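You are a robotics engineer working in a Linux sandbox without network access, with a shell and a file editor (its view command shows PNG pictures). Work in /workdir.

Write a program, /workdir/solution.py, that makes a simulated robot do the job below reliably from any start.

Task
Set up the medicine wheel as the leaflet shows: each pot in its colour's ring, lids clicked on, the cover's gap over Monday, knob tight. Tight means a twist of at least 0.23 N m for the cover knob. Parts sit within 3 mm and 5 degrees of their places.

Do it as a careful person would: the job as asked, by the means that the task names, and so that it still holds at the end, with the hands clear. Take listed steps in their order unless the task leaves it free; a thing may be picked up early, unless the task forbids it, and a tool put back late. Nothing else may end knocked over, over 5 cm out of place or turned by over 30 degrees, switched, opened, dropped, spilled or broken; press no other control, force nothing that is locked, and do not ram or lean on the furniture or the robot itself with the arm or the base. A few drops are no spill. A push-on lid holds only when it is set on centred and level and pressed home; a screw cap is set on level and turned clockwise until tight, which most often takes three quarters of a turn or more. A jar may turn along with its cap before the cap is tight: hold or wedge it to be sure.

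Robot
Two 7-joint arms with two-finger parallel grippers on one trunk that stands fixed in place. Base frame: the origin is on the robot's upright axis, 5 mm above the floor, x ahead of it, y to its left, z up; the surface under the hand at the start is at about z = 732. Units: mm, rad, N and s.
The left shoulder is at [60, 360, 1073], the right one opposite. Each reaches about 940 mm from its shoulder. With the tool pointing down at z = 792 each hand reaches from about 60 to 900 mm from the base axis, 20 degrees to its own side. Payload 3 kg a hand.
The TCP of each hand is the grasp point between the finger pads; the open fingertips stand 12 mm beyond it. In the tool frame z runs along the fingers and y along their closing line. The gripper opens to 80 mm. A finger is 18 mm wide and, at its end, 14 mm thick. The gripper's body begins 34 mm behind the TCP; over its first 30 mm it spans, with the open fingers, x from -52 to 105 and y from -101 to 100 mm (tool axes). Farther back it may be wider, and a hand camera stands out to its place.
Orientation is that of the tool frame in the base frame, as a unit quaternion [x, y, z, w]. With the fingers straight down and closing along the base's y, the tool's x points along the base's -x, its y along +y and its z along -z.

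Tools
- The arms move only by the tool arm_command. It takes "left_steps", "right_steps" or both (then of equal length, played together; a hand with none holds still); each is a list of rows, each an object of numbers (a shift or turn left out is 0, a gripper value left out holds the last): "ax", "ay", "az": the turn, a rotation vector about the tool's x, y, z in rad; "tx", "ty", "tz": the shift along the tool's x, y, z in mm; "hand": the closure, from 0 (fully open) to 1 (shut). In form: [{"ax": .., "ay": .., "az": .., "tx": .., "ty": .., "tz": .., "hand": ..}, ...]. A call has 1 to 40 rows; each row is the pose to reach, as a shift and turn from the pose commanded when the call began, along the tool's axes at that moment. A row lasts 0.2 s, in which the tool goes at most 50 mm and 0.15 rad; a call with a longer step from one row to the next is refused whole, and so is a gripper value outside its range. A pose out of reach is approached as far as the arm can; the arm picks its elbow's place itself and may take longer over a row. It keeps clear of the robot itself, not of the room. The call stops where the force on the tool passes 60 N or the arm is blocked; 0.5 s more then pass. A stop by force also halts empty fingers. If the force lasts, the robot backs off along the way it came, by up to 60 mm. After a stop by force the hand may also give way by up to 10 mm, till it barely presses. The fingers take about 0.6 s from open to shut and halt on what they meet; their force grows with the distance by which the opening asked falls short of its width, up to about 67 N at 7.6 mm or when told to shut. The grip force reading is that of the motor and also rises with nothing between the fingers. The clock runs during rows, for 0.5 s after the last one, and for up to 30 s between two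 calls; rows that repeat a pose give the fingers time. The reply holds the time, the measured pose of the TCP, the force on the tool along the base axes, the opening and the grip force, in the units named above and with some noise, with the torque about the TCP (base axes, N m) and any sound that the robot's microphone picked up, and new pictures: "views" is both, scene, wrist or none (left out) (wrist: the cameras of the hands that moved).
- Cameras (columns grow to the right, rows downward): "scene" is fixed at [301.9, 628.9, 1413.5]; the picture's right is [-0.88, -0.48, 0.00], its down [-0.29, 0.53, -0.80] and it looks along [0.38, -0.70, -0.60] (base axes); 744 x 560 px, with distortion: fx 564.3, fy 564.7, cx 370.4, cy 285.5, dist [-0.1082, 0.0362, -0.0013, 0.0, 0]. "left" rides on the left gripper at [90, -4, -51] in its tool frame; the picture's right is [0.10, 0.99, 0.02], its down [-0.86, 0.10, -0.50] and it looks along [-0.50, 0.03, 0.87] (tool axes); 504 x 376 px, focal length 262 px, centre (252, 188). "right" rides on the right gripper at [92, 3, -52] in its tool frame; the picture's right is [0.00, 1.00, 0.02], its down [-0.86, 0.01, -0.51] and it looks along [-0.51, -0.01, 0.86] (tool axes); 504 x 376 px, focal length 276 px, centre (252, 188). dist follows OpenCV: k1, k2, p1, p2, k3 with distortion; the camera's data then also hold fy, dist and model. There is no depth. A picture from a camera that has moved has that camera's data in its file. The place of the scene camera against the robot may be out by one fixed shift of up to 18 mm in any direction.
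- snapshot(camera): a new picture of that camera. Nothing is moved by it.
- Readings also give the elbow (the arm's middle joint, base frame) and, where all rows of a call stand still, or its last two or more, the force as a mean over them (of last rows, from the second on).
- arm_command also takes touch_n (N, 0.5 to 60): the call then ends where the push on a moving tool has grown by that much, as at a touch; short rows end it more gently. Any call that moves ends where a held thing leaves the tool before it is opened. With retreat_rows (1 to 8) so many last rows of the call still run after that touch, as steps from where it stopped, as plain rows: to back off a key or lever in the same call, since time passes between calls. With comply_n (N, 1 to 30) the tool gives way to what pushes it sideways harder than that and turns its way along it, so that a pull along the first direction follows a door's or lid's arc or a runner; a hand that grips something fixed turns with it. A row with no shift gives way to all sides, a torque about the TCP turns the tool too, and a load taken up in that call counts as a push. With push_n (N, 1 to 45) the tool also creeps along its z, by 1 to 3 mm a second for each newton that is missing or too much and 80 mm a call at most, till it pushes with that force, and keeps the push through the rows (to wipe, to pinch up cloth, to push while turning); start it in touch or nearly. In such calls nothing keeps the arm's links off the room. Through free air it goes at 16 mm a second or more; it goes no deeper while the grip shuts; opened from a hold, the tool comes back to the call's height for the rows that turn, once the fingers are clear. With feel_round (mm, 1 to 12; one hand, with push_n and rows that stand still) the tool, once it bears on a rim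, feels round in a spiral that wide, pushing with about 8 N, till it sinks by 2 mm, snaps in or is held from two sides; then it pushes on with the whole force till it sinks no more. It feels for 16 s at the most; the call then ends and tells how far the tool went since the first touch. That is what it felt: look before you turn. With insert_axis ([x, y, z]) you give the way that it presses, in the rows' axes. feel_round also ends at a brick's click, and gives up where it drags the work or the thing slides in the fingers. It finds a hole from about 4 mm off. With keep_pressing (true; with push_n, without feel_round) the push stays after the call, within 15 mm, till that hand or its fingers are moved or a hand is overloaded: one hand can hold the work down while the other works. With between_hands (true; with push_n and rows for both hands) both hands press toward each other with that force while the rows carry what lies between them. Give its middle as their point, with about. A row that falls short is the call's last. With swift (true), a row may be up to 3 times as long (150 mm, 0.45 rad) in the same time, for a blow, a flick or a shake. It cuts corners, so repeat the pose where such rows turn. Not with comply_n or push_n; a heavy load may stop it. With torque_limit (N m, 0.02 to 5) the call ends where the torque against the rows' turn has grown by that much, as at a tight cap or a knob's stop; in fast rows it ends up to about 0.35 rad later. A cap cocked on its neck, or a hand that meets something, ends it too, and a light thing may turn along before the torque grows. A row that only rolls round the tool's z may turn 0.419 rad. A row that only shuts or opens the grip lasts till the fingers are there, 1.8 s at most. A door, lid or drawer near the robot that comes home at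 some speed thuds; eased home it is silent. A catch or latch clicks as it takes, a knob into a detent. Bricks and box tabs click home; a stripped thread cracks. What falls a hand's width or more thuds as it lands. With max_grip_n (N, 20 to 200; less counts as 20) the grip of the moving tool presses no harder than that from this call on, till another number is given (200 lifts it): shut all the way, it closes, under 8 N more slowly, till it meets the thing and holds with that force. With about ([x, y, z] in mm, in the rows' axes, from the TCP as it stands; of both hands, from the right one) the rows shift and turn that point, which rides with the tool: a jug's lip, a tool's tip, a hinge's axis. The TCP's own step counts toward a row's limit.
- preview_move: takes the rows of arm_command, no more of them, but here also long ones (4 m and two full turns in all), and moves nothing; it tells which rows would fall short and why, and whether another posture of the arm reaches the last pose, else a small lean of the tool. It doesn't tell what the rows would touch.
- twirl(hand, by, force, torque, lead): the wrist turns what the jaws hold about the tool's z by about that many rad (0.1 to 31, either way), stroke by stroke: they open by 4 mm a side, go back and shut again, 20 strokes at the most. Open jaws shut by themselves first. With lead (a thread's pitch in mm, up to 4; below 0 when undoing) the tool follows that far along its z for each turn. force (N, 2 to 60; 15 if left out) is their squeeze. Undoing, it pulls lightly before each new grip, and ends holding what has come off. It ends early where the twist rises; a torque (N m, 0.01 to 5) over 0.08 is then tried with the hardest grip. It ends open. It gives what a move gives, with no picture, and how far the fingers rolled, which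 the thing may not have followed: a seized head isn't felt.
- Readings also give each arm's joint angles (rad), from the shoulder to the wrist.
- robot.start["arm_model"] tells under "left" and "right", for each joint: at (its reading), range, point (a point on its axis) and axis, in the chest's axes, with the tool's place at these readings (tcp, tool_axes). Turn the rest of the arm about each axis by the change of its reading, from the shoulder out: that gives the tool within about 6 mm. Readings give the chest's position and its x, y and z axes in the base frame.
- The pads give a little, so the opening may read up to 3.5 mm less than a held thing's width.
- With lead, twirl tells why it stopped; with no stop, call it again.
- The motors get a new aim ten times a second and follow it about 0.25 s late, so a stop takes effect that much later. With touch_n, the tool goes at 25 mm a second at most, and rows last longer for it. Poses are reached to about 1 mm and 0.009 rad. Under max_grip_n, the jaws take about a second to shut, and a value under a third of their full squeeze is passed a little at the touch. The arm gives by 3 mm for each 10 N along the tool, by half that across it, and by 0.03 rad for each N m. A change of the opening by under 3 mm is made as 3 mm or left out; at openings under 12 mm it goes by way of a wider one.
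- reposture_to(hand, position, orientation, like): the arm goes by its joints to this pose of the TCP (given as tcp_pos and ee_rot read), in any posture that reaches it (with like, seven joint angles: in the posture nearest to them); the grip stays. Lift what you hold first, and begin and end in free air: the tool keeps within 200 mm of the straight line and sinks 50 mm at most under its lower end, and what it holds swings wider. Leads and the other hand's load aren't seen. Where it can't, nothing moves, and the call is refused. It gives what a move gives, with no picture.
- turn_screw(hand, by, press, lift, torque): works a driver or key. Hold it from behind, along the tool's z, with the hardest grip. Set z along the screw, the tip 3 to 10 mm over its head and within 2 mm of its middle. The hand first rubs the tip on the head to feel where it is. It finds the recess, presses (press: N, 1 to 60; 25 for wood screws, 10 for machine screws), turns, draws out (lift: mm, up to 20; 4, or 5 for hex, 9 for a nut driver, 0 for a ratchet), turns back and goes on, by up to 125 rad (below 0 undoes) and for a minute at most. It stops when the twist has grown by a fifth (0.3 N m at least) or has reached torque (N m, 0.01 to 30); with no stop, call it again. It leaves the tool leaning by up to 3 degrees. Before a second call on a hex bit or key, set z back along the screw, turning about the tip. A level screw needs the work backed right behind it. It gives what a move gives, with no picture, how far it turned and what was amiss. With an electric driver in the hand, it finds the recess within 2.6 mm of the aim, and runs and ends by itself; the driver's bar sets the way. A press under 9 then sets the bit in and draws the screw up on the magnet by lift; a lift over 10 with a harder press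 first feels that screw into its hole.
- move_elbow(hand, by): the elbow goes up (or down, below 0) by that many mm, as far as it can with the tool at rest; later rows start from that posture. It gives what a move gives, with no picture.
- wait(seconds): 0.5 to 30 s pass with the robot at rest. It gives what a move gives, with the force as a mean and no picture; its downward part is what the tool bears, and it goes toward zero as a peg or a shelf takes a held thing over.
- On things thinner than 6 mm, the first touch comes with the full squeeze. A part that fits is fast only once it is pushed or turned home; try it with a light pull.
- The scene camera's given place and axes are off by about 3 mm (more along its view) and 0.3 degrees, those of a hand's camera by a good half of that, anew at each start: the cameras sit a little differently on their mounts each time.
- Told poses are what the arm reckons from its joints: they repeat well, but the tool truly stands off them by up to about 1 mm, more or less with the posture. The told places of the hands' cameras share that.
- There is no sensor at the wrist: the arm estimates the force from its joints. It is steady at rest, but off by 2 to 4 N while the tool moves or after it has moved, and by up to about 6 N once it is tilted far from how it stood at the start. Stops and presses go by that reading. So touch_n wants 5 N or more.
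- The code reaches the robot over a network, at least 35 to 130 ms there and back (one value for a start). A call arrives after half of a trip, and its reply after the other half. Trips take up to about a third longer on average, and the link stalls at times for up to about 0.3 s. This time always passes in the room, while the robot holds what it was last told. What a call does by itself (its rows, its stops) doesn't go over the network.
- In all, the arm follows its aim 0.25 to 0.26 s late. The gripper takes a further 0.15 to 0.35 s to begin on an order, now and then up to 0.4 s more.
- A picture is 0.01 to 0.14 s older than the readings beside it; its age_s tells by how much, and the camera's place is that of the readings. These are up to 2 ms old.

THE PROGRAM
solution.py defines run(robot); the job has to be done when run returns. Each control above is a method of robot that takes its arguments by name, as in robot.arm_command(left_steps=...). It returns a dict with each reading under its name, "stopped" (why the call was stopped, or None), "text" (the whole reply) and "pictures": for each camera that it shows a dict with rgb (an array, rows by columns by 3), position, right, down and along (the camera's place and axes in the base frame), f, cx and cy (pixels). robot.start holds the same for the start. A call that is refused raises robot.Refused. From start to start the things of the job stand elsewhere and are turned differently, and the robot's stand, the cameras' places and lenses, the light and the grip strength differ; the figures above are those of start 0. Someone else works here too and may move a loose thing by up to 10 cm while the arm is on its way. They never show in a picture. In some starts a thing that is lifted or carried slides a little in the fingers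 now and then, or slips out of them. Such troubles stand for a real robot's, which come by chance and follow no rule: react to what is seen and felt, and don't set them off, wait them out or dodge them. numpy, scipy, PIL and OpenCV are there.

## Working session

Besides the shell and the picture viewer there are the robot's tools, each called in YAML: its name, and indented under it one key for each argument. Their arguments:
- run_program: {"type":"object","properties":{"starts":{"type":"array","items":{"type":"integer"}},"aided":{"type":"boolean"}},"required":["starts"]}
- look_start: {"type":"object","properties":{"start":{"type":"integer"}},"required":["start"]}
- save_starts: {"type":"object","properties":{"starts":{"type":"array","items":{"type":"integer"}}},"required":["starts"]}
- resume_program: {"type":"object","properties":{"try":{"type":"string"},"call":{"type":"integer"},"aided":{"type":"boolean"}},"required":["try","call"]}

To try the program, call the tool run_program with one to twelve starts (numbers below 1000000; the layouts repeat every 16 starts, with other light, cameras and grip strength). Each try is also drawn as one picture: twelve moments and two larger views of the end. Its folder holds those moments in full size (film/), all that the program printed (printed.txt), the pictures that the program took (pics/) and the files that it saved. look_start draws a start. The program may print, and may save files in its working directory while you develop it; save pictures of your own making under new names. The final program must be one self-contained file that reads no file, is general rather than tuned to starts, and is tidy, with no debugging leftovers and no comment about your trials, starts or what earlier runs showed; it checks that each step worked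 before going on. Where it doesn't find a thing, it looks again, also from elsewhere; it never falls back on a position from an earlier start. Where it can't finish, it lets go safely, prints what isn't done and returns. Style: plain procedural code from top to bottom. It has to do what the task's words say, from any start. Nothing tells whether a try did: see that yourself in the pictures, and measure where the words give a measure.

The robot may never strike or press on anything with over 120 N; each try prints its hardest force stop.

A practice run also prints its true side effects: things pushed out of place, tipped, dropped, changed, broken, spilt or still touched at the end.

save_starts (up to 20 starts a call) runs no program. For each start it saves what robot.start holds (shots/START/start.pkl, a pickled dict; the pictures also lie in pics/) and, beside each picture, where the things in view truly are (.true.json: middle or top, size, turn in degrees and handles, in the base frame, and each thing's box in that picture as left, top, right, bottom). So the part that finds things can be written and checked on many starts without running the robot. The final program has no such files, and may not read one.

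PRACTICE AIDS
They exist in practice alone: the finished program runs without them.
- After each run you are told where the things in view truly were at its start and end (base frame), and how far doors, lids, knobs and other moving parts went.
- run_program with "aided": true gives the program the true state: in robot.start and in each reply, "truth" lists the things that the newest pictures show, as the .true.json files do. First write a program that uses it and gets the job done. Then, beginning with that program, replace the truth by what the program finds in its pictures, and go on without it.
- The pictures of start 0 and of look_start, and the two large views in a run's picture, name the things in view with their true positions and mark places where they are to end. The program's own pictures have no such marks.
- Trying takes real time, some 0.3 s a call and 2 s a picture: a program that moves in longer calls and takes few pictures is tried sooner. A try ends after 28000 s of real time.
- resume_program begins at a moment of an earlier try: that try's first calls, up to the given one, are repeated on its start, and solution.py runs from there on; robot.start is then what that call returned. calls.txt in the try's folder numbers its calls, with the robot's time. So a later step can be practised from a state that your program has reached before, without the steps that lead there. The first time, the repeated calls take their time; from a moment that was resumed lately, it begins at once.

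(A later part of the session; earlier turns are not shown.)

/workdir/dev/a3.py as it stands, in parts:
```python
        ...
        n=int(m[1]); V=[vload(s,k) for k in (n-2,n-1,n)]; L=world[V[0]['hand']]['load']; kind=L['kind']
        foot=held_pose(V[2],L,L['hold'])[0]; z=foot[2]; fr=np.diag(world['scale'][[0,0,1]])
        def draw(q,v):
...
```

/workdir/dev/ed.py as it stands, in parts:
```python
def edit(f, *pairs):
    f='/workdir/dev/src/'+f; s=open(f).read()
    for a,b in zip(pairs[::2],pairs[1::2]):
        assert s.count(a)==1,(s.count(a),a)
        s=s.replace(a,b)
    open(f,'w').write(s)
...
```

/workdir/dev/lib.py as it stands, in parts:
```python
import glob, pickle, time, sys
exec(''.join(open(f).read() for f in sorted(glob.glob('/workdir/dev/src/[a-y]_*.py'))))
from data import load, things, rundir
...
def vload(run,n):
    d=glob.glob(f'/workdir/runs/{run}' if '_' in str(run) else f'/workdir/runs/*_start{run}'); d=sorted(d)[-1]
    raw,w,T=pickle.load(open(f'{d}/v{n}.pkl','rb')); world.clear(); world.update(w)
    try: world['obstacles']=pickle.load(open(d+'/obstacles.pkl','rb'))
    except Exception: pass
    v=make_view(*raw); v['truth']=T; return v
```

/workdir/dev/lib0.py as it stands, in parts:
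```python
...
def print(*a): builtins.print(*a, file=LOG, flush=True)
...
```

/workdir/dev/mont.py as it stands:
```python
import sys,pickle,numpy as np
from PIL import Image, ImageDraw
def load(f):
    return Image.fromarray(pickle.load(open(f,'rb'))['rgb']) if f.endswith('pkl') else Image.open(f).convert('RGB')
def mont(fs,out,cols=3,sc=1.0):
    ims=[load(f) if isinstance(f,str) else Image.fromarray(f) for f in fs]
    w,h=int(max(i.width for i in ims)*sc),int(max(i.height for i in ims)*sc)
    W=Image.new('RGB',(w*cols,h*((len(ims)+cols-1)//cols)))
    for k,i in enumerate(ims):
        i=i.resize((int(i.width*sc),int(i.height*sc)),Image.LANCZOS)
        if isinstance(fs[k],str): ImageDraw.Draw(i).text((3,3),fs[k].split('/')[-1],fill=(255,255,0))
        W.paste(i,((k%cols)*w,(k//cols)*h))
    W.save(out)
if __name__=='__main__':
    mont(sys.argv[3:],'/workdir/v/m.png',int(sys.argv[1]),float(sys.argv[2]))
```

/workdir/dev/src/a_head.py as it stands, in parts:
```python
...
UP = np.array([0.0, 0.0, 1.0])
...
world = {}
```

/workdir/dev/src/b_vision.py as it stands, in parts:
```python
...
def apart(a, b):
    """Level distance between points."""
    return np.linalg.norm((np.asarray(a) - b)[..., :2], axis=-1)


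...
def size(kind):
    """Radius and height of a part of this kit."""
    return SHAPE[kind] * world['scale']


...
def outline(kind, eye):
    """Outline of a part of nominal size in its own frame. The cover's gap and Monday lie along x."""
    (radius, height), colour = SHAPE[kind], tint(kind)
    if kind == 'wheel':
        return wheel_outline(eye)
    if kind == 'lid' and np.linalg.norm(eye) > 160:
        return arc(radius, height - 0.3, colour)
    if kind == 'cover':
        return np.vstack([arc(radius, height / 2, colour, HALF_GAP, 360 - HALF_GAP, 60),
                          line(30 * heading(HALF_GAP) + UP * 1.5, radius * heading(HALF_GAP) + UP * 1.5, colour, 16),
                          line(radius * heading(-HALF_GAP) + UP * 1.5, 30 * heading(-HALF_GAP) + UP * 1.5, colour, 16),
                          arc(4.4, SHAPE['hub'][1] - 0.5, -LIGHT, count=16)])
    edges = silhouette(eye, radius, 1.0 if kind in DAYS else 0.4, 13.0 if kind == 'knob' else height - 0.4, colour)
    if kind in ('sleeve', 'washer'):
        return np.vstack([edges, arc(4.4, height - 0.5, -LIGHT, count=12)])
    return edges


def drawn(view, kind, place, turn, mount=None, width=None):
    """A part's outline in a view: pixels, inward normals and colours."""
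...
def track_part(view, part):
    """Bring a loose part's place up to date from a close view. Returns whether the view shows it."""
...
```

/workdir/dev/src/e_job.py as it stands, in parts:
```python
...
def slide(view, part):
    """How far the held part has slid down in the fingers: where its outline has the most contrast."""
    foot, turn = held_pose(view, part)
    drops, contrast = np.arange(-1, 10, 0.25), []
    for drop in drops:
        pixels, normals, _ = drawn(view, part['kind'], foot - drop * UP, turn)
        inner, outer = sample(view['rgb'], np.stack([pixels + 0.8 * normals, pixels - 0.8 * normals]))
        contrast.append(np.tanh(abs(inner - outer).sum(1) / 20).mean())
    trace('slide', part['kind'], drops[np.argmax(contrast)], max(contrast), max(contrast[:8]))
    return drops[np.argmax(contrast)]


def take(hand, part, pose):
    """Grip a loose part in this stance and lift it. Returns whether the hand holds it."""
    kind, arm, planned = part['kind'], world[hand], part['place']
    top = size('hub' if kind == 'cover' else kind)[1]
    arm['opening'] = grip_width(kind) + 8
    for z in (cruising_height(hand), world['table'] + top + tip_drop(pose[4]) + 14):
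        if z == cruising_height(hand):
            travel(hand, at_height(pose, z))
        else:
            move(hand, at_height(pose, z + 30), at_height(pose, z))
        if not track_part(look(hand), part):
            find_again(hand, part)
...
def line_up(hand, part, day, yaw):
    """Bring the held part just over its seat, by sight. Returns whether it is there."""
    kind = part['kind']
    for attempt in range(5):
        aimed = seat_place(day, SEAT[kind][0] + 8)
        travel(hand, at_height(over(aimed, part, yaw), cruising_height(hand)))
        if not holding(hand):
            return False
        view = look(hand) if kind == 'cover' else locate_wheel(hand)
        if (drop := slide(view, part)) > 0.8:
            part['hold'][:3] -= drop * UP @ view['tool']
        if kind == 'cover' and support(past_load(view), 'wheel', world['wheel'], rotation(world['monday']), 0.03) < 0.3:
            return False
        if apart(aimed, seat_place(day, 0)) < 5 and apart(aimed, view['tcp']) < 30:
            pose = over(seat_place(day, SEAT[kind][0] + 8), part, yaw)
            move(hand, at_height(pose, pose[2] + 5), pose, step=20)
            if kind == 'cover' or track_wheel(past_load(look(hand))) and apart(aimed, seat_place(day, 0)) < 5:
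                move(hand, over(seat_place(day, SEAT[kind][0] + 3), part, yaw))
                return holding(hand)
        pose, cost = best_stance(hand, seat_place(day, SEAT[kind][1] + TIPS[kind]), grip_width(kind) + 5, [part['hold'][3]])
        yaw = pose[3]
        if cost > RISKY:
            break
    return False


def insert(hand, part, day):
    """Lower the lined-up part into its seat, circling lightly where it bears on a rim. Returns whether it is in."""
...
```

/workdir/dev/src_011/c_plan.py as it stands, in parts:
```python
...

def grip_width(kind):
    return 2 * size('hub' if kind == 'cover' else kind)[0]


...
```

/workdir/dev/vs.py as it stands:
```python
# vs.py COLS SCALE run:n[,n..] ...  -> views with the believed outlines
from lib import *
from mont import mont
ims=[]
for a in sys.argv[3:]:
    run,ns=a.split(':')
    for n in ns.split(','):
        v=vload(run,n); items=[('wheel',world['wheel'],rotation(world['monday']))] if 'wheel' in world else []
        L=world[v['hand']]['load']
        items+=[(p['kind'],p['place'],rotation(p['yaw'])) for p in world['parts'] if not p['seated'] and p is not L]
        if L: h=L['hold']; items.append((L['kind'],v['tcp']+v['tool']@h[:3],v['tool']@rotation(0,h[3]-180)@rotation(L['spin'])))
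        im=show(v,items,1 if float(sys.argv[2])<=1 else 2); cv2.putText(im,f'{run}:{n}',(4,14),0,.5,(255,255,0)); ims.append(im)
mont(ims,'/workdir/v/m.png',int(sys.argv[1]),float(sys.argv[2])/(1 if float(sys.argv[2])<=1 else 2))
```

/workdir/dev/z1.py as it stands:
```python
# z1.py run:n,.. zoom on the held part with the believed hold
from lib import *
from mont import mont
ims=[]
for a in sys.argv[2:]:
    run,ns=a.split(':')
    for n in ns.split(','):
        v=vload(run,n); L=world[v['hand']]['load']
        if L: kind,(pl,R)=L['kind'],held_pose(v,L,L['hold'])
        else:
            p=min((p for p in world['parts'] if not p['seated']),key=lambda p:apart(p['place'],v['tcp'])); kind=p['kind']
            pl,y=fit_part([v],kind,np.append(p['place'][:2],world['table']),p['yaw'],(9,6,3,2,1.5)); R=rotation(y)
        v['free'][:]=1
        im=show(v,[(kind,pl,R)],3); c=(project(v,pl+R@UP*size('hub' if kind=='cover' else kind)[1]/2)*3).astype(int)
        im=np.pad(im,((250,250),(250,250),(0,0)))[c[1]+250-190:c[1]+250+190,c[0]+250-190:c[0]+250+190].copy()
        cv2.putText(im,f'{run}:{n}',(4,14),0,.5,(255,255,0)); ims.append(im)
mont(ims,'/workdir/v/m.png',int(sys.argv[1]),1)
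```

```bash
cd /workdir/dev; cat > /tmp/ed3.py <<'E'
import sys; sys.path.insert(0,'/workdir/dev')
from ed import *
edit('b_vision.py',"    if kind in ('sleeve', 'washer'):","    if kind in ('sleeve', 'washer', 'hub'):")
edit('c_plan.py','''def grip_width(kind):
    return 2 * size('hub' if kind == 'cover' else kind)[0]''','''def handle(kind):
    """The piece of a part that the fingers hold."""
    return 'hub' if kind == 'cover' else kind


def grip_width(kind):
    return 2 * size(handle(kind))[0]''')
edit('e_job.py',"drawn(view, part['kind'], foot - drop * UP, turn)","drawn(view, handle(part['kind']), foot - drop * UP, turn)",
"    return drops[np.argmax(contrast)]","    return drops[np.argmax(contrast)] if max(contrast) > max(contrast[:8]) + 0.12 else 0.0",
'''        if (drop := slide(view, part)) > 0.8:
            part['hold'][:3] -= drop * UP @ view['tool']
''','''        part['hold'][:3] -= slide(view, part) * UP @ view['tool']
''',"size('hub' if kind == 'cover' else kind)[1]","size(handle(kind))[1]")
E
python3 /tmp/ed3.py; sed -i "s/held_pose(v,L,L\['hold'\])/held_pose(v,L)/" z1.py; sed -i "s/held_pose(V\[2\],L,L\['hold'\])/held_pose(V[2],L)/" a3.py
OMP_NUM_THREADS=1 python3 a2.py 57 58 52 | grep -o "[0-9]*cov [^ ]*"
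cat > a4.py <<'E'
from lib import *
import re, lib
np.set_printoptions(precision=2,suppress=True,linewidth=200)
for s in sys.argv[1:]:
    d=sorted(glob.glob(f'/workdir/runs/*_start{s}'))[-1]
    for l in open(d+'/log.txt'):
        m=re.match(r'\[\d+s c\d+ v(\d+)\] (hold) (lid)',l)
        if not m: continue
        g=vload(s,m[1]); old=world[g['hand']]['load']['place']
        v=vload(s,int(m[1])-1); p=min((p for p in world['parts'] if not p['seated']),key=lambda p:apart(p['place'],v['tcp'])); p0=p['place']
        sh=[]; lib.trace=lambda *a: sh.append(a[-1])
        ok=track_part(v,p); print(s,m[1],ok,round(sh[0],2),((p['place']-old)@v['tool'])[:2],((p['place']-p0)@v['tool'])[:2],end=' | ')
    print()
E
OMP_NUM_THREADS=1 python3 a4.py 57 58 52; ./build.sh
```

```text
173cov 0.25(0.67,0.67)
190cov -0.25(0.78,0.78)
177cov -1.00(0.48,0.48)
57 103 True 0.91 [-0.24  0.11] [-0.01 -0.14] | 57 109 True 0.91 [-0.28  0.09] [-0.24 -0.  ] | 57 116 True 0.85 [-0.22 -0.02] [-0.07  0.13] | 57 122 True 0.94 [-0.26  0.08] [-0.19 -0.06] | 57 128 True 0.91 [-0.34  0.12] [0.25 0.13] | 57 134 True 1.0 [-0.22  0.04] [-0.29 -0.5 ] | 57 140 True 0.97 [-0.1  -0.04] [ 0.61 -0.03] | 57 146 True 0.88 [-0.3   0.02] [ 0.22 -0.04] | 57 153 True 0.94 [-0.23 -0.  ] [-0.5   0.08] | 57 160 True 0.88 [-0.24  0.06] [ 0.07 -0.27] | 
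58 113 True 0.94 [-0.15  0.02] [0.07 0.22] | 58 120 True 0.97 [-0.23  0.12] [ 0.16 -0.06] | 58 127 True 0.97 [-0.15 -0.  ] [-0.29  0.28] | 58 134 True 0.97 [-0.2   0.06] [-0.45 -0.07] | 58 141 True 0.97 [-0.18 -0.03] [ 0.16 -0.05] | 58 147 True 0.94 [-0.2   0.09] [-0.47  0.1 ] | 58 153 True 0.94 [-0.29  0.1 ] [0.24 0.23] | 58 159 True 0.97 [-0.13  0.05] [-0.23  0.12] | 58 165 True 0.97 [-0.26  0.02] [-0.76 -0.05] | 58 171 True 0.94 [-0.25  0.04] [-0.19  0.32] | 58 177 True 0.91 [-0.27  0.07] [ 0.56 -0.21] | 
52 114 True 0.97 [-0.3   0.08] [-0.25  0.01] | 52 121 True 0.97 [-0.33  0.02] [0.21 0.41] | 52 127 True 1.0 [-0.26  0.  ] [ 0.45 -0.12] | 52 133 True 0.94 [-0.24 -0.01] [-0.38 -0.26] | 52 139 True 0.94 [-0.29  0.  ] [-0.54 -0.14] | 52 145 True 0.97 [-0.28  0.03] [-0.79 -0.32] | 52 151 True 0.97 [-0.19  0.04] [ 0.13 -0.04] | 52 158 True 1.0 [-0.23  0.02] [-0.04 -0.25] | 52 164 True 0.94 [-0.42  0.04] [ 0.18 -0.05] | 
1276 /workdir/solution.py
```

run_program:
  starts: [48,49,50,51,59,61,62,63]
  aided: true

```text
start 48: the program ran to its end; ended at 652 s after 501 calls; force stops 0; side effects: none; picture: runs/012_start48/film.png
truly, at the start (base frame, mm): medicine wheel base middle [717.0, -70.0, 776.0], turned -164.0 degrees; red pot middle [549.0, 131.0, 749.0], turned 94.0 degrees; orange pot middle [857.0, 265.0, 749.0], turned 15.0 degrees; yellow pot middle [757.0, 128.0, 749.0], turned 23.0 degrees; green pot middle [609.0, 289.0, 749.0], turned -124.0 degrees; blue pot middle [643.0, 160.0, 749.0], turned -118.0 degrees; purple pot middle [729.0, 192.0, 749.0], turned -25.0 degrees; pink pot middle [472.0, -113.0, 749.0], turned -123.0 degrees; centre sleeve middle [583.0, -23.0, 752.0], turned 19.0 degrees; slotted cover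 middle [737.0, -322.0, 741.0], turned 80.0 degrees; thick washer middle [462.0, -287.0, 736.0], turned -85.0 degrees; pot lid middle [553.0, -333.0, 738.0], turned 5.0 degrees; pot lid middle [857.0, -504.0, 738.0], turned 59.0 degrees; pot lid middle [624.0, -557.0, 738.0], turned -146.0 degrees; pot lid middle [559.0, -418.0, 738.0], turned -94.0 degrees; pot lid middle [580.0, -275.0, 738.0], turned 29.0 degrees
truly, at the end (base frame, mm): medicine wheel base middle [717.0, -70.0, 776.0], turned -165.0 degrees; red pot middle [699.0, -7.0, 762.0], turned 63.0 degrees; orange pot middle [756.0, -18.0, 762.0], turned -4.0 degrees; yellow pot middle [782.0, -68.0, 762.0], turned 98.0 degrees; green pot middle [760.0, -120.0, 762.0], turned -126.0 degrees; blue pot middle [705.0, -135.0, 762.0], turned -134.0 degrees; purple pot middle [659.0, -102.0, 762.0], turned -25.0 degrees; pink pot middle [657.0, -45.0, 762.0], turned -124.0 degrees; centre sleeve middle [717.0, -70.0, 765.0], turned 21.0 degrees; slotted cover middle [737.0, -322.0, 741.0], turned 80.0 degrees; thick washer middle [462.0, -287.0, 736.0], turned -85.0 degrees; pot lid middle [657.0, -45.0, 777.0], turned 30.0 degrees; pot lid middle [705.0, -135.0, 777.0], turned 73.0 degrees; pot lid middle [782.0, -68.0, 777.0], turned -149.0 degrees; pot lid middle [659.0, -102.0, 777.0], turned -101.0 degrees; pot lid middle [756.0, -18.0, 777.0], turned 66.0 degrees
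Not finished: the cover could not be fitted

start 49: the program ran to its end; ended at 818 s after 580 calls; force stops 0; side effects: none; picture: runs/012_start49/film.png
truly, at the start (base frame, mm): medicine wheel base middle [625.0, 78.0, 749.0], turned 93.0 degrees; red pot middle [506.0, -40.0, 719.0], turned 89.0 degrees; orange pot middle [613.0, 358.0, 719.0], turned 150.0 degrees; yellow pot middle [435.0, 263.0, 719.0], turned -15.0 degrees; green pot middle [455.0, 309.0, 719.0], turned 56.0 degrees; blue pot middle [377.0, 229.0, 719.0], turned -11.0 degrees; purple pot middle [584.0, 267.0, 719.0], turned 130.0 degrees; pink pot middle [406.0, 122.0, 719.0], turned 24.0 degrees; centre sleeve middle [722.0, 263.0, 722.0], turned 5.0 degrees; slotted cover middle [789.0, -228.0, 710.0], turned 74.0 degrees; thick washer middle [397.0, -12.0, 705.0], turned -107.0 degrees; pot lid middle [474.0, 158.0, 707.0], turned -66.0 degrees; pot lid middle [703.0, 431.0, 707.0], turned 157.0 degrees; pot lid middle [625.0, -366.0, 707.0], turned -96.0 degrees; pot lid middle [420.0, -330.0, 707.0], turned 108.0 degrees; pot lid middle [508.0, -104.0, 707.0], turned 175.0 degrees
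truly, at the end (base frame, mm): medicine wheel base middle [625.0, 77.0, 749.0], turned 94.0 degrees; red pot middle [679.0, 81.0, 733.0], turned 97.0 degrees; pink pot middle [656.0, 121.0, 733.0], turned 25.0 degrees; centre sleeve middle [625.0, 77.0, 736.0], turned 7.0 degrees; slotted cover middle [622.0, 76.0, 767.0], turned 96.0 degrees; pot lid middle [679.0, 81.0, 749.0], turned -58.0 degrees; pot lid middle [656.0, 121.0, 749.0], turned 113.0 degrees; cover knob middle [625.0, 77.0, 794.0], turned -39.0 degrees; dog food can middle [376.0, -532.0, 752.0], turned 122.0 degrees; talc middle [514.0, -242.0, 813.0], turned 134.0 degrees

start 50: the program ran to its end; ended at 780 s after 546 calls; force stops 0; side effects: none; picture: runs/012_start50/film.png
truly, at the start (base frame, mm): medicine wheel base middle [708.0, -113.0, 857.0], turned -110.0 degrees; red pot middle [856.0, 89.0, 828.0], turned -66.0 degrees; orange pot middle [766.0, 210.0, 828.0], turned -126.0 degrees; yellow pot middle [837.0, 205.0, 828.0], turned -90.0 degrees; green pot middle [484.0, 169.0, 828.0], turned -84.0 degrees; blue pot middle [510.0, 229.0, 828.0], turned -145.0 degrees; purple pot middle [752.0, 114.0, 828.0], turned 71.0 degrees; pink pot middle [654.0, 118.0, 828.0], turned -12.0 degrees; centre sleeve middle [458.0, 106.0, 831.0], turned 42.0 degrees; slotted cover middle [834.0, -382.0, 819.0], turned -3.0 degrees; thick washer middle [659.0, -386.0, 814.0], turned 78.0 degrees; pot lid middle [515.0, -24.0, 816.0], turned 73.0 degrees; pot lid middle [394.0, -253.0, 816.0], turned 82.0 degrees; pot lid middle [551.0, -508.0, 816.0], turned -156.0 degrees; pot lid middle [533.0, -347.0, 816.0], turned -23.0 degrees; pot lid middle [546.0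, -265.0, 816.0], turned -175.0 degrees
truly, at the end (base frame, mm): medicine wheel base middle [709.0, -114.0, 857.0], turned -98.0 degrees; red pot middle [648.0, -106.0, 842.0], turned -123.0 degrees; orange pot middle [678.0, -61.0, 842.0], turned -114.0 degrees; yellow pot middle [731.0, -57.0, 842.0], turned -78.0 degrees; green pot middle [768.0, -95.0, 842.0], turned -137.0 degrees; blue pot middle [760.0, -147.0, 842.0], turned -133.0 degrees; purple pot middle [714.0, -175.0, 842.0], turned 69.0 degrees; pink pot middle [664.0, -157.0, 842.0], turned 1.0 degrees; slotted cover middle [713.0, -115.0, 876.0], turned -98.0 degrees; thick washer middle [709.0, -114.0, 888.0], turned 89.0 degrees; pot lid middle [648.0, -106.0, 858.0], turned 99.0 degrees; pot lid middle [664.0, -157.0, 858.0], turned 94.0 degrees; pot lid middle [731.0, -57.0, 858.0], turned -10.0 degrees; pot lid middle [760.0, -147.0, 858.0], turned -162.0 degrees; pot lid middle [678.0, -61.0, 859.0], turned -99.0 degrees; pot lid middle [715.0, -175.0, 859.0], turned -22.0 degrees

start 51: the program ran to its end; ended at 765 s after 537 calls; force stops 0; side effects: none; picture: runs/012_start51/film.png
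truly, at the start (base frame, mm): medicine wheel base middle [551.0, -21.0, 810.0], turned -163.0 degrees; red pot middle [540.0, 276.0, 781.0], turned -143.0 degrees; orange pot middle [627.0, 147.0, 781.0], turned -32.0 degrees; yellow pot middle [815.0, -151.0, 781.0], turned -41.0 degrees; green pot middle [658.0, 329.0, 781.0], turned 119.0 degrees; blue pot middle [797.0, -38.0, 781.0], turned -102.0 degrees; purple pot middle [717.0, -26.0, 781.0], turned -5.0 degrees; pink pot middle [689.0, 172.0, 781.0], turned 67.0 degrees; centre sleeve middle [735.0, 195.0, 785.0], turned 89.0 degrees; slotted cover middle [776.0, -345.0, 773.0], turned -84.0 degrees; thick washer middle [586.0, -342.0, 768.0], turned -94.0 degrees; pot lid middle [522.0, -237.0, 770.0], turned 171.0 degrees; pot lid middle [845.0, -243.0, 770.0], turned 50.0 degrees; pot lid middle [748.0, -131.0, 770.0], turned 23.0 degrees; pot lid middle [604.0, -265.0, 770.0], turned 158.0 degrees; pot lid middle [809.0, 103.0, 770.0], turned -142.0 degrees
truly, at the end (base frame, mm): medicine wheel base middle [552.0, -21.0, 810.0], turned -163.0 degrees; red pot middle [533.0, 37.0, 795.0], turned -144.0 degrees; orange pot middle [586.0, 29.0, 795.0], turned -32.0 degrees; green pot middle [594.0, -66.0, 795.0], turned 119.0 degrees; blue pot middle [543.0, -81.0, 795.0], turned -102.0 degrees; purple pot middle [499.0, -52.0, 795.0], turned -7.0 degrees; pink pot middle [495.0, 1.0, 795.0], turned -22.0 degrees; slotted cover middle [553.0, -25.0, 827.0], turned -162.0 degrees; thick washer middle [552.0, -21.0, 840.0], turned -94.0 degrees; pot lid middle [533.0, 37.0, 810.0], turned 170.0 degrees; pot lid middle [543.0, -81.0, 810.0], turned 22.0 degrees; pot lid middle [499.0, -52.0,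 810.0], turned 77.0 degrees; cover knob middle [552.0, -21.0, 853.0], turned -8.0 degrees

start 59: the program ran to its end; ended at 592 s after 445 calls; force stops 0; side effects: none; picture: runs/012_start59/film.png
truly, at the start (base frame, mm): medicine wheel base middle [687.0, 72.0, 764.0], turned -15.0 degrees; red pot middle [760.0, 511.0, 735.0], turned -61.0 degrees; orange pot middle [479.0, 211.0, 735.0], turned 15.0 degrees; yellow pot middle [563.0, 333.0, 735.0], turned 150.0 degrees; green pot middle [849.0, 451.0, 735.0], turned 75.0 degrees; blue pot middle [685.0, 505.0, 735.0], turned -92.0 degrees; purple pot middle [419.0, 432.0, 735.0], turned -96.0 degrees; pink pot middle [861.0, 234.0, 735.0], turned 176.0 degrees; centre sleeve middle [808.0, 324.0, 739.0], turned -94.0 degrees; slotted cover middle [896.0, -198.0, 727.0], turned 82.0 degrees; thick washer middle [528.0, -78.0, 722.0], turned -94.0 degrees; pot lid middle [484.0, -376.0, 724.0], turned -28.0 degrees; pot lid middle [748.0, -419.0, 724.0], turned 147.0 degrees; pot lid middle [511.0, -161.0, 724.0], turned -153.0 degrees; pot lid middle [738.0, -289.0, 724.0], turned 41.0 degrees; pot lid middle [714.0, -208.0, 724.0], turned 109.0 degrees
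truly, at the end (base frame, mm): medicine wheel base middle [688.0, 72.0, 764.0], turned -15.0 degrees; red pot middle [669.0, 5.0, 749.0], turned -62.0 degrees; orange pot middle [624.0, 46.0, 749.0], turned 15.0 degrees; yellow pot middle [626.0, 105.0, 749.0], turned 145.0 degrees; green pot middle [675.0, 141.0, 749.0], turned 74.0 degrees; blue pot middle [733.0, 124.0, 749.0], turned -93.0 degrees; purple pot middle [757.0, 69.0, 749.0], turned 48.0 degrees; pink pot middle [728.0, 16.0, 749.0], turned -133.0 degrees; centre sleeve middle [688.0, 73.0, 752.0], turned -95.0 degrees; slotted cover middle [896.0, -198.0, 727.0], turned 82.0 degrees; thick washer middle [528.0, -78.0, 722.0], turned -94.0 degrees; pot lid middle [733.0, 124.0, 764.0], turned 16.0 degrees; pot lid middle [624.0, 46.0, 764.0], turned 145.0 degrees; pot lid middle [757.0, 69.0, 764.0], turned -155.0 degrees; pot lid middle [626.0, 105.0, 764.0], turned 45.0 degrees; pot lid middle [675.0, 141.0, 764.0], turned 168.0 degrees
Not finished: no hand can get at the cover safely

start 61: the program ran to its end; ended at 815 s after 576 calls; force stops 0; side effects: none; picture: runs/012_start61/film.png
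truly, at the start (base frame, mm): medicine wheel base middle [596.0, 22.0, 769.0], turned -92.0 degrees; red pot middle [741.0, 48.0, 741.0], turned 124.0 degrees; orange pot middle [523.0, 227.0, 741.0], turned -78.0 degrees; yellow pot middle [706.0, 149.0, 741.0], turned -132.0 degrees; green pot middle [437.0, 234.0, 741.0], turned -13.0 degrees; blue pot middle [726.0, 344.0, 741.0], turned 109.0 degrees; purple pot middle [417.0, 27.0, 741.0], turned 111.0 degrees; pink pot middle [616.0, 205.0, 741.0], turned 37.0 degrees; centre sleeve middle [684.0, 231.0, 744.0], turned 22.0 degrees; slotted cover middle [740.0, -252.0, 732.0], turned -34.0 degrees; thick washer middle [555.0, -397.0, 728.0], turned -117.0 degrees; pot lid middle [353.0, -179.0, 729.0], turned -138.0 degrees; pot lid middle [454.0, -136.0, 729.0], turned -162.0 degrees; pot lid middle [312.0, -276.0, 729.0], turned 91.0 degrees; pot lid middle [572.0, -299.0, 729.0], turned 88.0 degrees; pot lid middle [466.0, -272.0, 729.0], turned 80.0 degrees
truly, at the end (base frame, mm): medicine wheel base middle [598.0, 23.0, 769.0], turned -92.0 degrees; red pot middle [537.0, 25.0, 754.0], turned 58.0 degrees; orange pot middle [561.0, 72.0, 754.0], turned -85.0 degrees; yellow pot middle [615.0, 83.0, 754.0], turned -138.0 degrees; green pot middle [655.0, 48.0, 754.0], turned -17.0 degrees; blue pot middle [653.0, -6.0, 754.0], turned 105.0 degrees; purple pot middle [609.0, -37.0, 754.0], turned 109.0 degrees; pink pot middle [558.0, -24.0, 754.0], turned 31.0 degrees; centre sleeve middle [598.0, 23.0, 758.0], turned 22.0 degrees; slotted cover middle [602.0, 23.0, 787.0], turned -93.0 degrees; pot lid middle [537.0, 25.0, 770.0], turned -141.0 degrees; pot lid middle [609.0, -37.0, 770.0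], turned -136.0 degrees; pot lid middle [561.0, 72.0, 770.0], turned 89.0 degrees; pot lid middle [615.0, 83.0, 770.0], turned 85.0 degrees; pot lid middle [558.0, -24.0, 770.0], turned 82.0 degrees; pot lid middle [653.0, -6.0, 770.0], turned -175.0 degrees

start 62: the program ran to its end; ended at 550 s after 438 calls; force stops 0; side effects: none; picture: runs/012_start62/film.png
truly, at the start (base frame, mm): medicine wheel base middle [673.0, 58.0, 657.0], turned 68.0 degrees; red pot middle [540.0, 369.0, 632.0], turned -80.0 degrees; orange pot middle [408.0, 381.0, 632.0], turned 73.0 degrees; yellow pot middle [707.0, 325.0, 632.0], turned -132.0 degrees; green pot middle [666.0, 426.0, 632.0], turned -141.0 degrees; blue pot middle [356.0, 69.0, 632.0], turned -10.0 degrees; purple pot middle [363.0, 263.0, 632.0], turned -63.0 degrees; pink pot middle [460.0, 45.0, 632.0], turned 172.0 degrees; centre sleeve middle [520.0, 228.0, 635.0], turned 81.0 degrees; slotted cover middle [823.0, -225.0, 624.0], turned 99.0 degrees; thick washer middle [438.0, -280.0, 620.0], turned -6.0 degrees; pot lid middle [522.0, 102.0, 622.0], turned -34.0 degrees; pot lid middle [455.0, -18.0, 622.0], turned -163.0 degrees; pot lid middle [586.0, 417.0, 622.0], turned -107.0 degrees; pot lid middle [696.0, -441.0, 622.0], turned 107.0 degrees; pot lid middle [494.0, -120.0, 622.0], turned -121.0 degrees
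truly, at the end (base frame, mm): medicine wheel base middle [673.0, 58.0, 657.0], turned 68.0 degrees; red pot middle [731.0, 34.0, 644.0], turned -89.0 degrees; orange pot middle [691.0, -3.0, 644.0], turned 74.0 degrees; yellow pot middle [636.0, 7.0, 644.0], turned 158.0 degrees; green pot middle [610.0, 54.0, 644.0], turned -140.0 degrees; blue pot middle [630.0, 105.0, 644.0], turned -21.0 degrees; purple pot middle [684.0, 121.0, 644.0], turned -60.0 degrees; pink pot middle [729.0, 89.0, 644.0], turned 173.0 degrees; centre sleeve middle [520.0, 228.0, 635.0], turned 81.0 degrees; slotted cover middle [823.0, -225.0, 624.0], turned 99.0 degrees; thick washer middle [438.0, -280.0, 620.0], turned -6.0 degrees; pot lid middle [729.0, 89.0, 658.0], turned -32.0 degrees; pot lid middle [684.0, 121.0, 658.0], turned -164.0 degrees; pot lid middle [691.0, -3.0, 658.0], turned -105.0 degrees; pot lid middle [630.0, 105.0, 658.0], turned 177.0 degrees; pot lid middle [731.0, 34.0, 658.0], turned -125.0 degrees
Not finished: no hand can get at the lid safely

start 63: the program ran to its end; ended at 1392 s after 813 calls; force stops 0; side effects: none; picture: runs/012_start63/film.png
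truly, at the start (base frame, mm): medicine wheel base middle [703.0, -127.0, 839.0], turned 96.0 degrees; red pot middle [689.0, 57.0, 810.0], turned -145.0 degrees; orange pot middle [714.0, 202.0, 810.0], turned -156.0 degrees; yellow pot middle [486.0, -53.0, 810.0], turned -142.0 degrees; green pot middle [455.0, 133.0, 810.0], turned -172.0 degrees; blue pot middle [820.0, 239.0, 810.0], turned 102.0 degrees; purple pot middle [822.0, 113.0, 810.0], turned 84.0 degrees; pink pot middle [627.0, 294.0, 810.0], turned -154.0 degrees; centre sleeve middle [561.0, 43.0, 814.0], turned -108.0 degrees; slotted cover middle [814.0, -479.0, 801.0], turned -141.0 degrees; thick washer middle [755.0, 33.0, 796.0], turned 76.0 degrees; pot lid middle [444.0, -531.0, 798.0], turned -107.0 degrees; pot lid middle [588.0, -457.0, 798.0], turned 167.0 degrees; pot lid middle [633.0, -393.0, 798.0], turned 145.0 degrees; pot lid middle [603.0, -295.0, 798.0], turned 6.0 degrees; pot lid middle [496.0, -285.0, 798.0], turned 0.0 degrees
truly, at the end (base frame, mm): medicine wheel base middle [699.0, -131.0, 839.0], turned 98.0 degrees; red pot middle [764.0, -122.0, 824.0], turned -141.0 degrees; orange pot middle [747.0, -176.0, 824.0], turned -142.0 degrees; yellow pot middle [693.0, -196.0, 824.0], turned 179.0 degrees; green pot middle [645.0, -167.0, 824.0], turned -171.0 degrees; blue pot middle [637.0, -111.0, 824.0], turned 102.0 degrees; purple pot middle [676.0, -70.0, 824.0], turned 95.0 degrees; pink pot middle [733.0, -74.0, 824.0], turned -156.0 degrees; slotted cover middle [696.0, -131.0, 857.0], turned 100.0 degrees; thick washer middle [700.0, -131.0, 870.0], turned 80.0 degrees; pot lid middle [676.0, -70.0, 840.0], turned -108.0 degrees; pot lid middle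 [637.0, -111.0, 840.0], turned 167.0 degrees; pot lid middle [645.0, -167.0, 840.0], turned 109.0 degrees; pot lid middle [693.0, -196.0, 840.0], turned 2.0 degrees; pot lid middle [764.0, -122.0, 840.0], turned 177.0 degrees; cover knob middle [495.0, -165.0, 802.0], turned -16.0 degrees
Not finished: the knob could not be fitted
```

```bash
cd /workdir; for s in 48 49 50 51 59 61 62 63; do echo == $s; grep "STOP\|LOST\|SOUND\|FELT\|NOT S" runs/012_start$s/log.txt | cut -c1-90 | head -14; grep " slide " runs/012_start$s/log.txt | awk '$7>$8+0.12'; done
```

```text
== 48
[218s c162 v77] FELT red 1.3 0.4
[345s c257 v107] FELT lid 1.3 -0.52
[580s c433 v146] FELT lid 1.3 -0.02
== 49
[279s c213 v93] FELT green 1.3 5.5
[284s c216 v93] FELT green 2.2 5.5
[288s c219 v93] FELT green 3.2 5.3
[800s c575 v180] STOP stopped in row 35 (left hand): the torque grew by the amount asked; 
== 50
[261s c195 v87] FELT blue 1.3 0.33
[287s c216 v93] FELT purple 1.3 0.07
[510s c389 v141] FELT lid 1.3 0.0
[587s c450 v158] FELT washer 1.3 19.36
[593s c453 v158] FELT washer 2.2 0.26
[746s c527 v172] STOP stopped in row 33 (right hand): the torque grew by the amount asked;
[762s c534 v173] STOP stopped in row 2 (right hand): the torque grew by the amount asked; 
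[768s c541 v174] STOP stopped in row 2 (right hand): the torque grew by the amount asked; 
== 51
[184s c140 v69] FELT purple 1.3 0.4
[212s c161 v75] FELT pink 1.3 -0.05
[361s c279 v111] FELT lid 1.3 0.27
[748s c532 v174] STOP stopped in row 30 (left hand): the torque grew by the amount asked; 
== 59
[331s c250 v105] FELT lid 1.3 -0.32
[548s c416 v147] FELT lid 1.3 -0.7
== 61
[280s c213 v93] FELT pink 1.3 1.35
[305s c234 v99] FELT red 1.3 0.68
[334s c256 v105] FELT lid 1.3 0.23
[405s c310 v117] FELT lid 1.3 -0.29
[441s c340 v123] FELT lid 1.3 0.46
[478s c368 v129] FELT lid 1.3 0.06
[550s c424 v141] FELT lid 1.3 -0.6
[591s c453 v147] FELT sleeve 1.3 -0.53
[802s c571 v173] STOP stopped in row 20 (right hand): the torque grew by the amount asked;
== 62
[320s c250 v105] FELT lid 1.3 0.05
[412s c327 v123] FELT lid 1.3 0.81
[465s c372 v133] STOP stopped in row 21 (right hand): the held thing left the tool; the co
[465s c372 v133] SOUND ['heard: thud', 'stopped in row 21 (right hand): the held thing lef
[470s c372 v133] LOST lid
[532s c425 v158] FELT lid 1.3 -0.11
[311s c243 v104] slide lid 5.25 0.8 0.41
[403s c320 v122] slide lid 4.5 0.83 0.33
== 63
[217s c158 v75] FELT blue 1.3 -0.08
[365s c272 v111] FELT lid 1.3 2.69
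[370s c275 v111] FELT lid 2.2 -1.41
[399s c297 v117] FELT lid 1.3 1.77
[493s c376 v141] FELT lid 1.3 -1.69
[544s c414 v152] FELT cover 1.3 0.26
[866s c570 v216] slide knob 3.5 0.71 0.43
```

```bash
cd /workdir; echo 48; grep -A8 "PLAN cover" runs/012_start48/log.txt | head -14 | cut -c1-170; echo 63; grep -A16 "PLAN knob" runs/012_start63/log.txt | head -22| cut -c1-170; echo 50;  grep -A100 "PLAN knob" runs/012_start50/log.txt | grep -v "wheel\|part\|pressed" | cut -c1-150
```

```text
48
[612s c460 v153] PLAN cover None right [ 742.28 -323.17  749.86  -50.11    0.  ] [716.86 -70.79 803.38  65.     0.  ] 1.26 False
[615s c462 v154] part cover [ 740.66 -322.34  732.5 ] 349.73 0.45
[616s c464 v155] part cover [ 741.49 -322.29  732.5 ] 348.76 0.72
[616s c464 v155] PLAN cover None right [ 741.49 -322.29  749.95  -51.24    0.  ] [716.86 -70.79 803.38  65.     0.  ] 1.26 False
[619s c466 v156] part cover [ 741.94 -322.21  732.5 ] 348.3 0.55
[620s c468 v157] part cover [ 742.36 -322.3   732.5 ] 348.69 0.66
[620s c468 v157] PLAN cover None right [ 742.36 -322.3   749.95  -51.31    0.  ] [716.86 -70.79 803.38  65.     0.  ] 1.26 False
[622s c470 v158] part cover [ 741.37 -322.    732.5 ] 348.42 0.57
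[624s c472 v159] part cover [ 741.42 -321.85  732.5 ] 348.69 0.37
[626s c474 v160] part cover [ 742.17 -322.26  732.5 ] 348.8 0.73
[626s c474 v160] PLAN cover None right [ 742.17 -322.26  749.95  -51.2     0.  ] [716.86 -70.79 803.38  65.     0.  ] 1.26 False
[628s c476 v161] part cover [ 742.17 -322.    732.5 ] 348.32 0.56
[629s c478 v162] part cover [ 741.93 -322.19  732.5 ] 348.61 0.69
[629s c478 v162] PLAN cover None right [ 741.93 -322.19  749.95  -51.39    0.  ] [716.86 -70.79 803.38  65.     0.  ] 1.26 False
63
[574s c437 v159] PLAN knob None right [ 490.7  -167.09  806.34   20.      0.  ] [ 698.1  -131.82  894.85   21.06    0.  ] 0.82 False
[582s c440 v160] part knob [ 490.41 -167.01  792.1 ] 0.0 0.97
[583s c442 v161] part knob [ 489.81 -166.56  792.1 ] 0.0 0.76
[590s c447 v162] hold knob [-0.27  0.   14.1   0.  ]  0.1 -0.31
[598s c450 v163] wheel [ 699.64 -130.19  792.16] 7.8 0.45
[598s c450 v163] wheel [817.1  -72.82 792.1 ] 18.0 nan
[604s c452 v164] wheel [ 698.7  -131.85  792.2 ] 7.85 0.73
[604s c452 v164] slide knob -0.75 0.52 0.52
[610s c454 v165] wheel [ 699.39 -129.76  792.14] 7.62 0.39
[610s c454 v165] wheel [817.7  -72.85 792.1 ] 16.0 nan
[612s c456 v166] wheel [ 699.81 -129.93  792.16] 7.9 0.47
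[612s c456 v166] wheel [823.7  -78.85 792.1 ] 8.0 nan
[619s c458 v167] wheel [ 698.47 -131.4   792.23] 7.69 0.69
[619s c458 v167] slide knob -0.75 0.6 0.6
[625s c460 v168] wheel [ 699.58 -129.87  792.14] 8.14 0.44
[625s c460 v168] wheel [823.46 -78.4  792.1 ] 10.0 nan
[626s c462 v169] wheel [ 699.86 -130.19  792.15] 7.86 0.5
--
[682s c485 v179] PLAN knob None right [ 495.   -165.    806.24   24.08    0.  ] [ 698.64 -131.61  894.76   23.57    0.  ] 0.32 False
[685s c487 v180] part knob [ 495.71 -165.53  792.1 ] 124.08 0.91
[686s c489 v181] part knob [ 495.84 -165.55  792.1 ] 124.08 0.68
[693s c494 v182] hold knob [ 0.57  0.   13.5   0.  ]  -0.2 -0.21
50
[595s c456 v159] PLAN knob None right [ 500.54 -422.71  823.79    8.      0.  ] [ 712.14 -113.25  914.46    6.57    0.  ] 0.33 False
[606s c465 v162] hold knob [ 0.04 -0.   13.9   0.  ]  0.2 -2.42
[615s c468 v163] slide knob 0.25 0.63 0.63
[619s c472 v164] insert knob -0.42 [ 0.5 -0.6  0.9]
[628s c474 v164] stroke 276.0 [ 710.7 -113.6  913.2] [-0.42 -0.05  0.03] [-1.4  0.9 11.3] None
[632s c478 v165] sits knob [-0.74  1.13 -0.  ] 0.82 42.43
[654s c485 v166] stroke 276.0 [ 710.8 -114.2  913.4] [-0.53  0.54  0.1 ] [5.1 0.3 8.5] None
[654s c486 v166] height 6.76
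[659s c489 v167] knob at [ 0.53  1.01 -0.52]
[669s c492 v167] stroke 276.0 [ 710.6 -113.8  912.2] [-0.16  0.2   0.12] [-1.3 -0.1 10.9] None
[670s c493 v167] height 5.66
[674s c496 v168] knob at [ 1.07  0.94 -0.16]
[685s c499 v168] stroke 276.0 [ 710.6 -113.7  911.2] [-0.62  0.39 -0.15] [ 1.   2.  11.6] None
[686s c500 v168] height 4.76
[690s c503 v169] knob at [ 0.5   1.27 -0.36]
[702s c506 v169] stroke 276.0 [ 710.8 -114.2  910.8] [-0.71  0.56 -0.15] [ 1.4  1.8 12.8] None
[703s c507 v169] height 4.26
[708s c510 v170] knob at [ 0.47  0.79 -0.51]
[722s c513 v170] stroke 276.0 [ 710.1 -113.3  910. ] [-0.34  0.73 -0.07] [-1.8  0.8 15.3] None
[723s c514 v170] height 3.56
[727s c517 v171] knob at [ 0.47  0.63 -1.04]
[738s c520 v171] stroke 276.0 [ 710.3 -114.   909.8] [-0.15  0.13 -0.16] [ 0.1 -1.1 11.7] None
[738s c521 v171] height 3.16
[743s c524 v172] knob at [ 0.83  0.82 -1.59]
[746s c527 v172] STOP stopped in row 33 (right hand): the torque grew by the amount asked; the commanded pose is now the measured one
[753s c527 v172] stroke 237.4 [ 710.9 -114.3  908.9] [ 0.15 -0.16 -0.16] [-3.3 -1.3  4.2] stopped in row 33 (right hand): the torque grew by the amoun
[754s c528 v172] height 2.26
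[759s c531 v173] knob at [ 0.12  0.02 -1.48]
[762s c534 v173] STOP stopped in row 2 (right hand): the torque grew by the amount asked; the commanded pose is now the measured one
[762s c534 v173] stroke 1.26 [ 710.7 -114.2  908.7] [ 0.07 -0.37 -0.15] [-1.4 -3.3  0.9] stopped in row 2 (right hand): the torque grew by the amount 
[763s c535 v173] height 2.06
[766s c538 v174] knob at [-0.5  -0.13 -1.46]
[768s c541 v174] STOP stopped in row 2 (right hand): the torque grew by the amount asked; the commanded pose is now the measured one
[769s c541 v174] stroke 2.93 [ 709.7 -113.6  908.5] [0.27 0.67 0.69] [-1.4 -0.4  4.8] stopped in row 2 (right hand): the torque grew by the amount ask
[770s c542 v174] height 1.86
[773s c545 v175] sits cover [ 0.01 -0.06  0.  ] 0.8 4.03
[780s c546 v175] END cpu 45.97
```

```bash
cd /workdir/dev; OMP_NUM_THREADS=1 python3 vs.py 3 1 48:154,155 63:163,164 50:175 49:93 62:134,135,136; grep -A14 "LOST" ../runs/012_start62/log.txt | cut -c1-170; tail -5 ../runs/012_start62/log.txt | cut -c1-170; grep "wheel" ../runs/012_start50/log.txt | awk '{print $3,$(NF-1),$NF}' | tr '\n' ' '
```

```text
[470s c372 v133] LOST lid
[473s c375 v134] part lid [646.08 -26.25 616.4 ] -0.03 0.22
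[474s c377 v135] part lid [648.68 -32.28 616.4 ] -0.03 0.37
[506s c405 v153] wheel [672.26  58.17 616.46] -22.28 0.77
[506s c405 v153] PLAN lid blue right [634.97 -63.74 630.3   72.     0.  ] [629.67 105.46 667.79  69.72   0.  ] 2.39 False
[513s c408 v154] part lid [635.16 -63.5  616.4 ] -0.01 0.88
[514s c410 v155] part lid [634.82 -63.36 616.4 ] -0.01 0.85
[520s c415 v156] hold lid [-0.34  0.   14.3   0.  ]  0.2 -1.09
[524s c418 v157] wheel [672.11  58.29 616.41] -22.26 0.78
[524s c418 v157] slide lid -0.5 0.76 0.76
[525s c420 v158] wheel [672.39  57.98 616.39] -21.98 0.58
[527s c422 v158] insert lid 3.89 [-0.7  1.5 -0.5]
[530s c423 v158] circled -2.6 [-0.4 -0.7 -1.4]
[532s c425 v158] FELT lid 1.3 -0.11
[534s c428 v159] wheel [672.39  58.26 616.46] -22.26 0.79
[532s c425 v158] FELT lid 1.3 -0.11
[534s c428 v159] wheel [672.39  58.26 616.46] -22.26 0.79
[534s c428 v159] sits lid [ 0.03 -0.97  0.  ] 0.84 19.93
[542s c435 v159] press blue 0.13 [ 2.31  1.77 -1.87] 23.98 [-0.5 -0.1  0.2] [-15.6 -12.8  43.3] heard: snap 0.0
[550s c438 v159] END cpu 51.09
v62] 160.27 0.92 v63] 160.07 0.83 v64] 160.27 0.89 v68] 160.21 0.88 v69] 160.29 0.78 v70] 160.19 0.88 v74] 160.24 0.84 v75] 160.23 0.78 v76] 160.34 0.83 v80] 160.44 0.77 v81] 160.57 0.86 v82] 160.34 0.74 v86] 160.29 0.85 v87] 160.61 0.75 v88] 160.61 0.81 v92] 160.49 0.86 v93] 160.53 0.65 v94] 160.78 0.82 v98] 160.67 0.84 v99] 161.03 0.6 v100] 160.69 0.76 v104] 160.66 0.76 v105] 160.71 0.68 v106] 160.73 0.8 v110] 160.66 0.81 v111] 160.65 0.71 v112] 160.56 0.83 v116] 160.46 0.8 v117] 160.4 0.64 v118] 160.52 0.82 v122] 160.73 0.63 v123] 160.89 0.68 v124] 160.75 0.71 v128] 160.59 0.81 v129] 160.39 0.69 v130] 160.58 0.77 v134] 160.84 0.74 v135] 161.04 0.61 v136] 160.77 0.79 v140] 160.56 0.76 v141] 161.13 0.59 v142] 160.51 0.75 v146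] 160.63 0.69 v147] 160.71 0.7 v148] 160.54 0.76 v153] 160.55 0.82 v157] 162.48 0.73 v158] 162.29 0.74 v159] 162.57 0.74 v163] 161.87 0.75 v164] 162.0 0.72 v165] 159.98 0.79 v166] 159.74 0.79 v167] 162.03 0.59 v168] 162.23 0.63 v169] 162.38 0.65 v170] 162.68 0.66 v171] 162.42 0.64 v172] 162.47 0.66 v173] 163.96 0.63 v174] 165.08 0.66 v175] 167.71 0.69 
```

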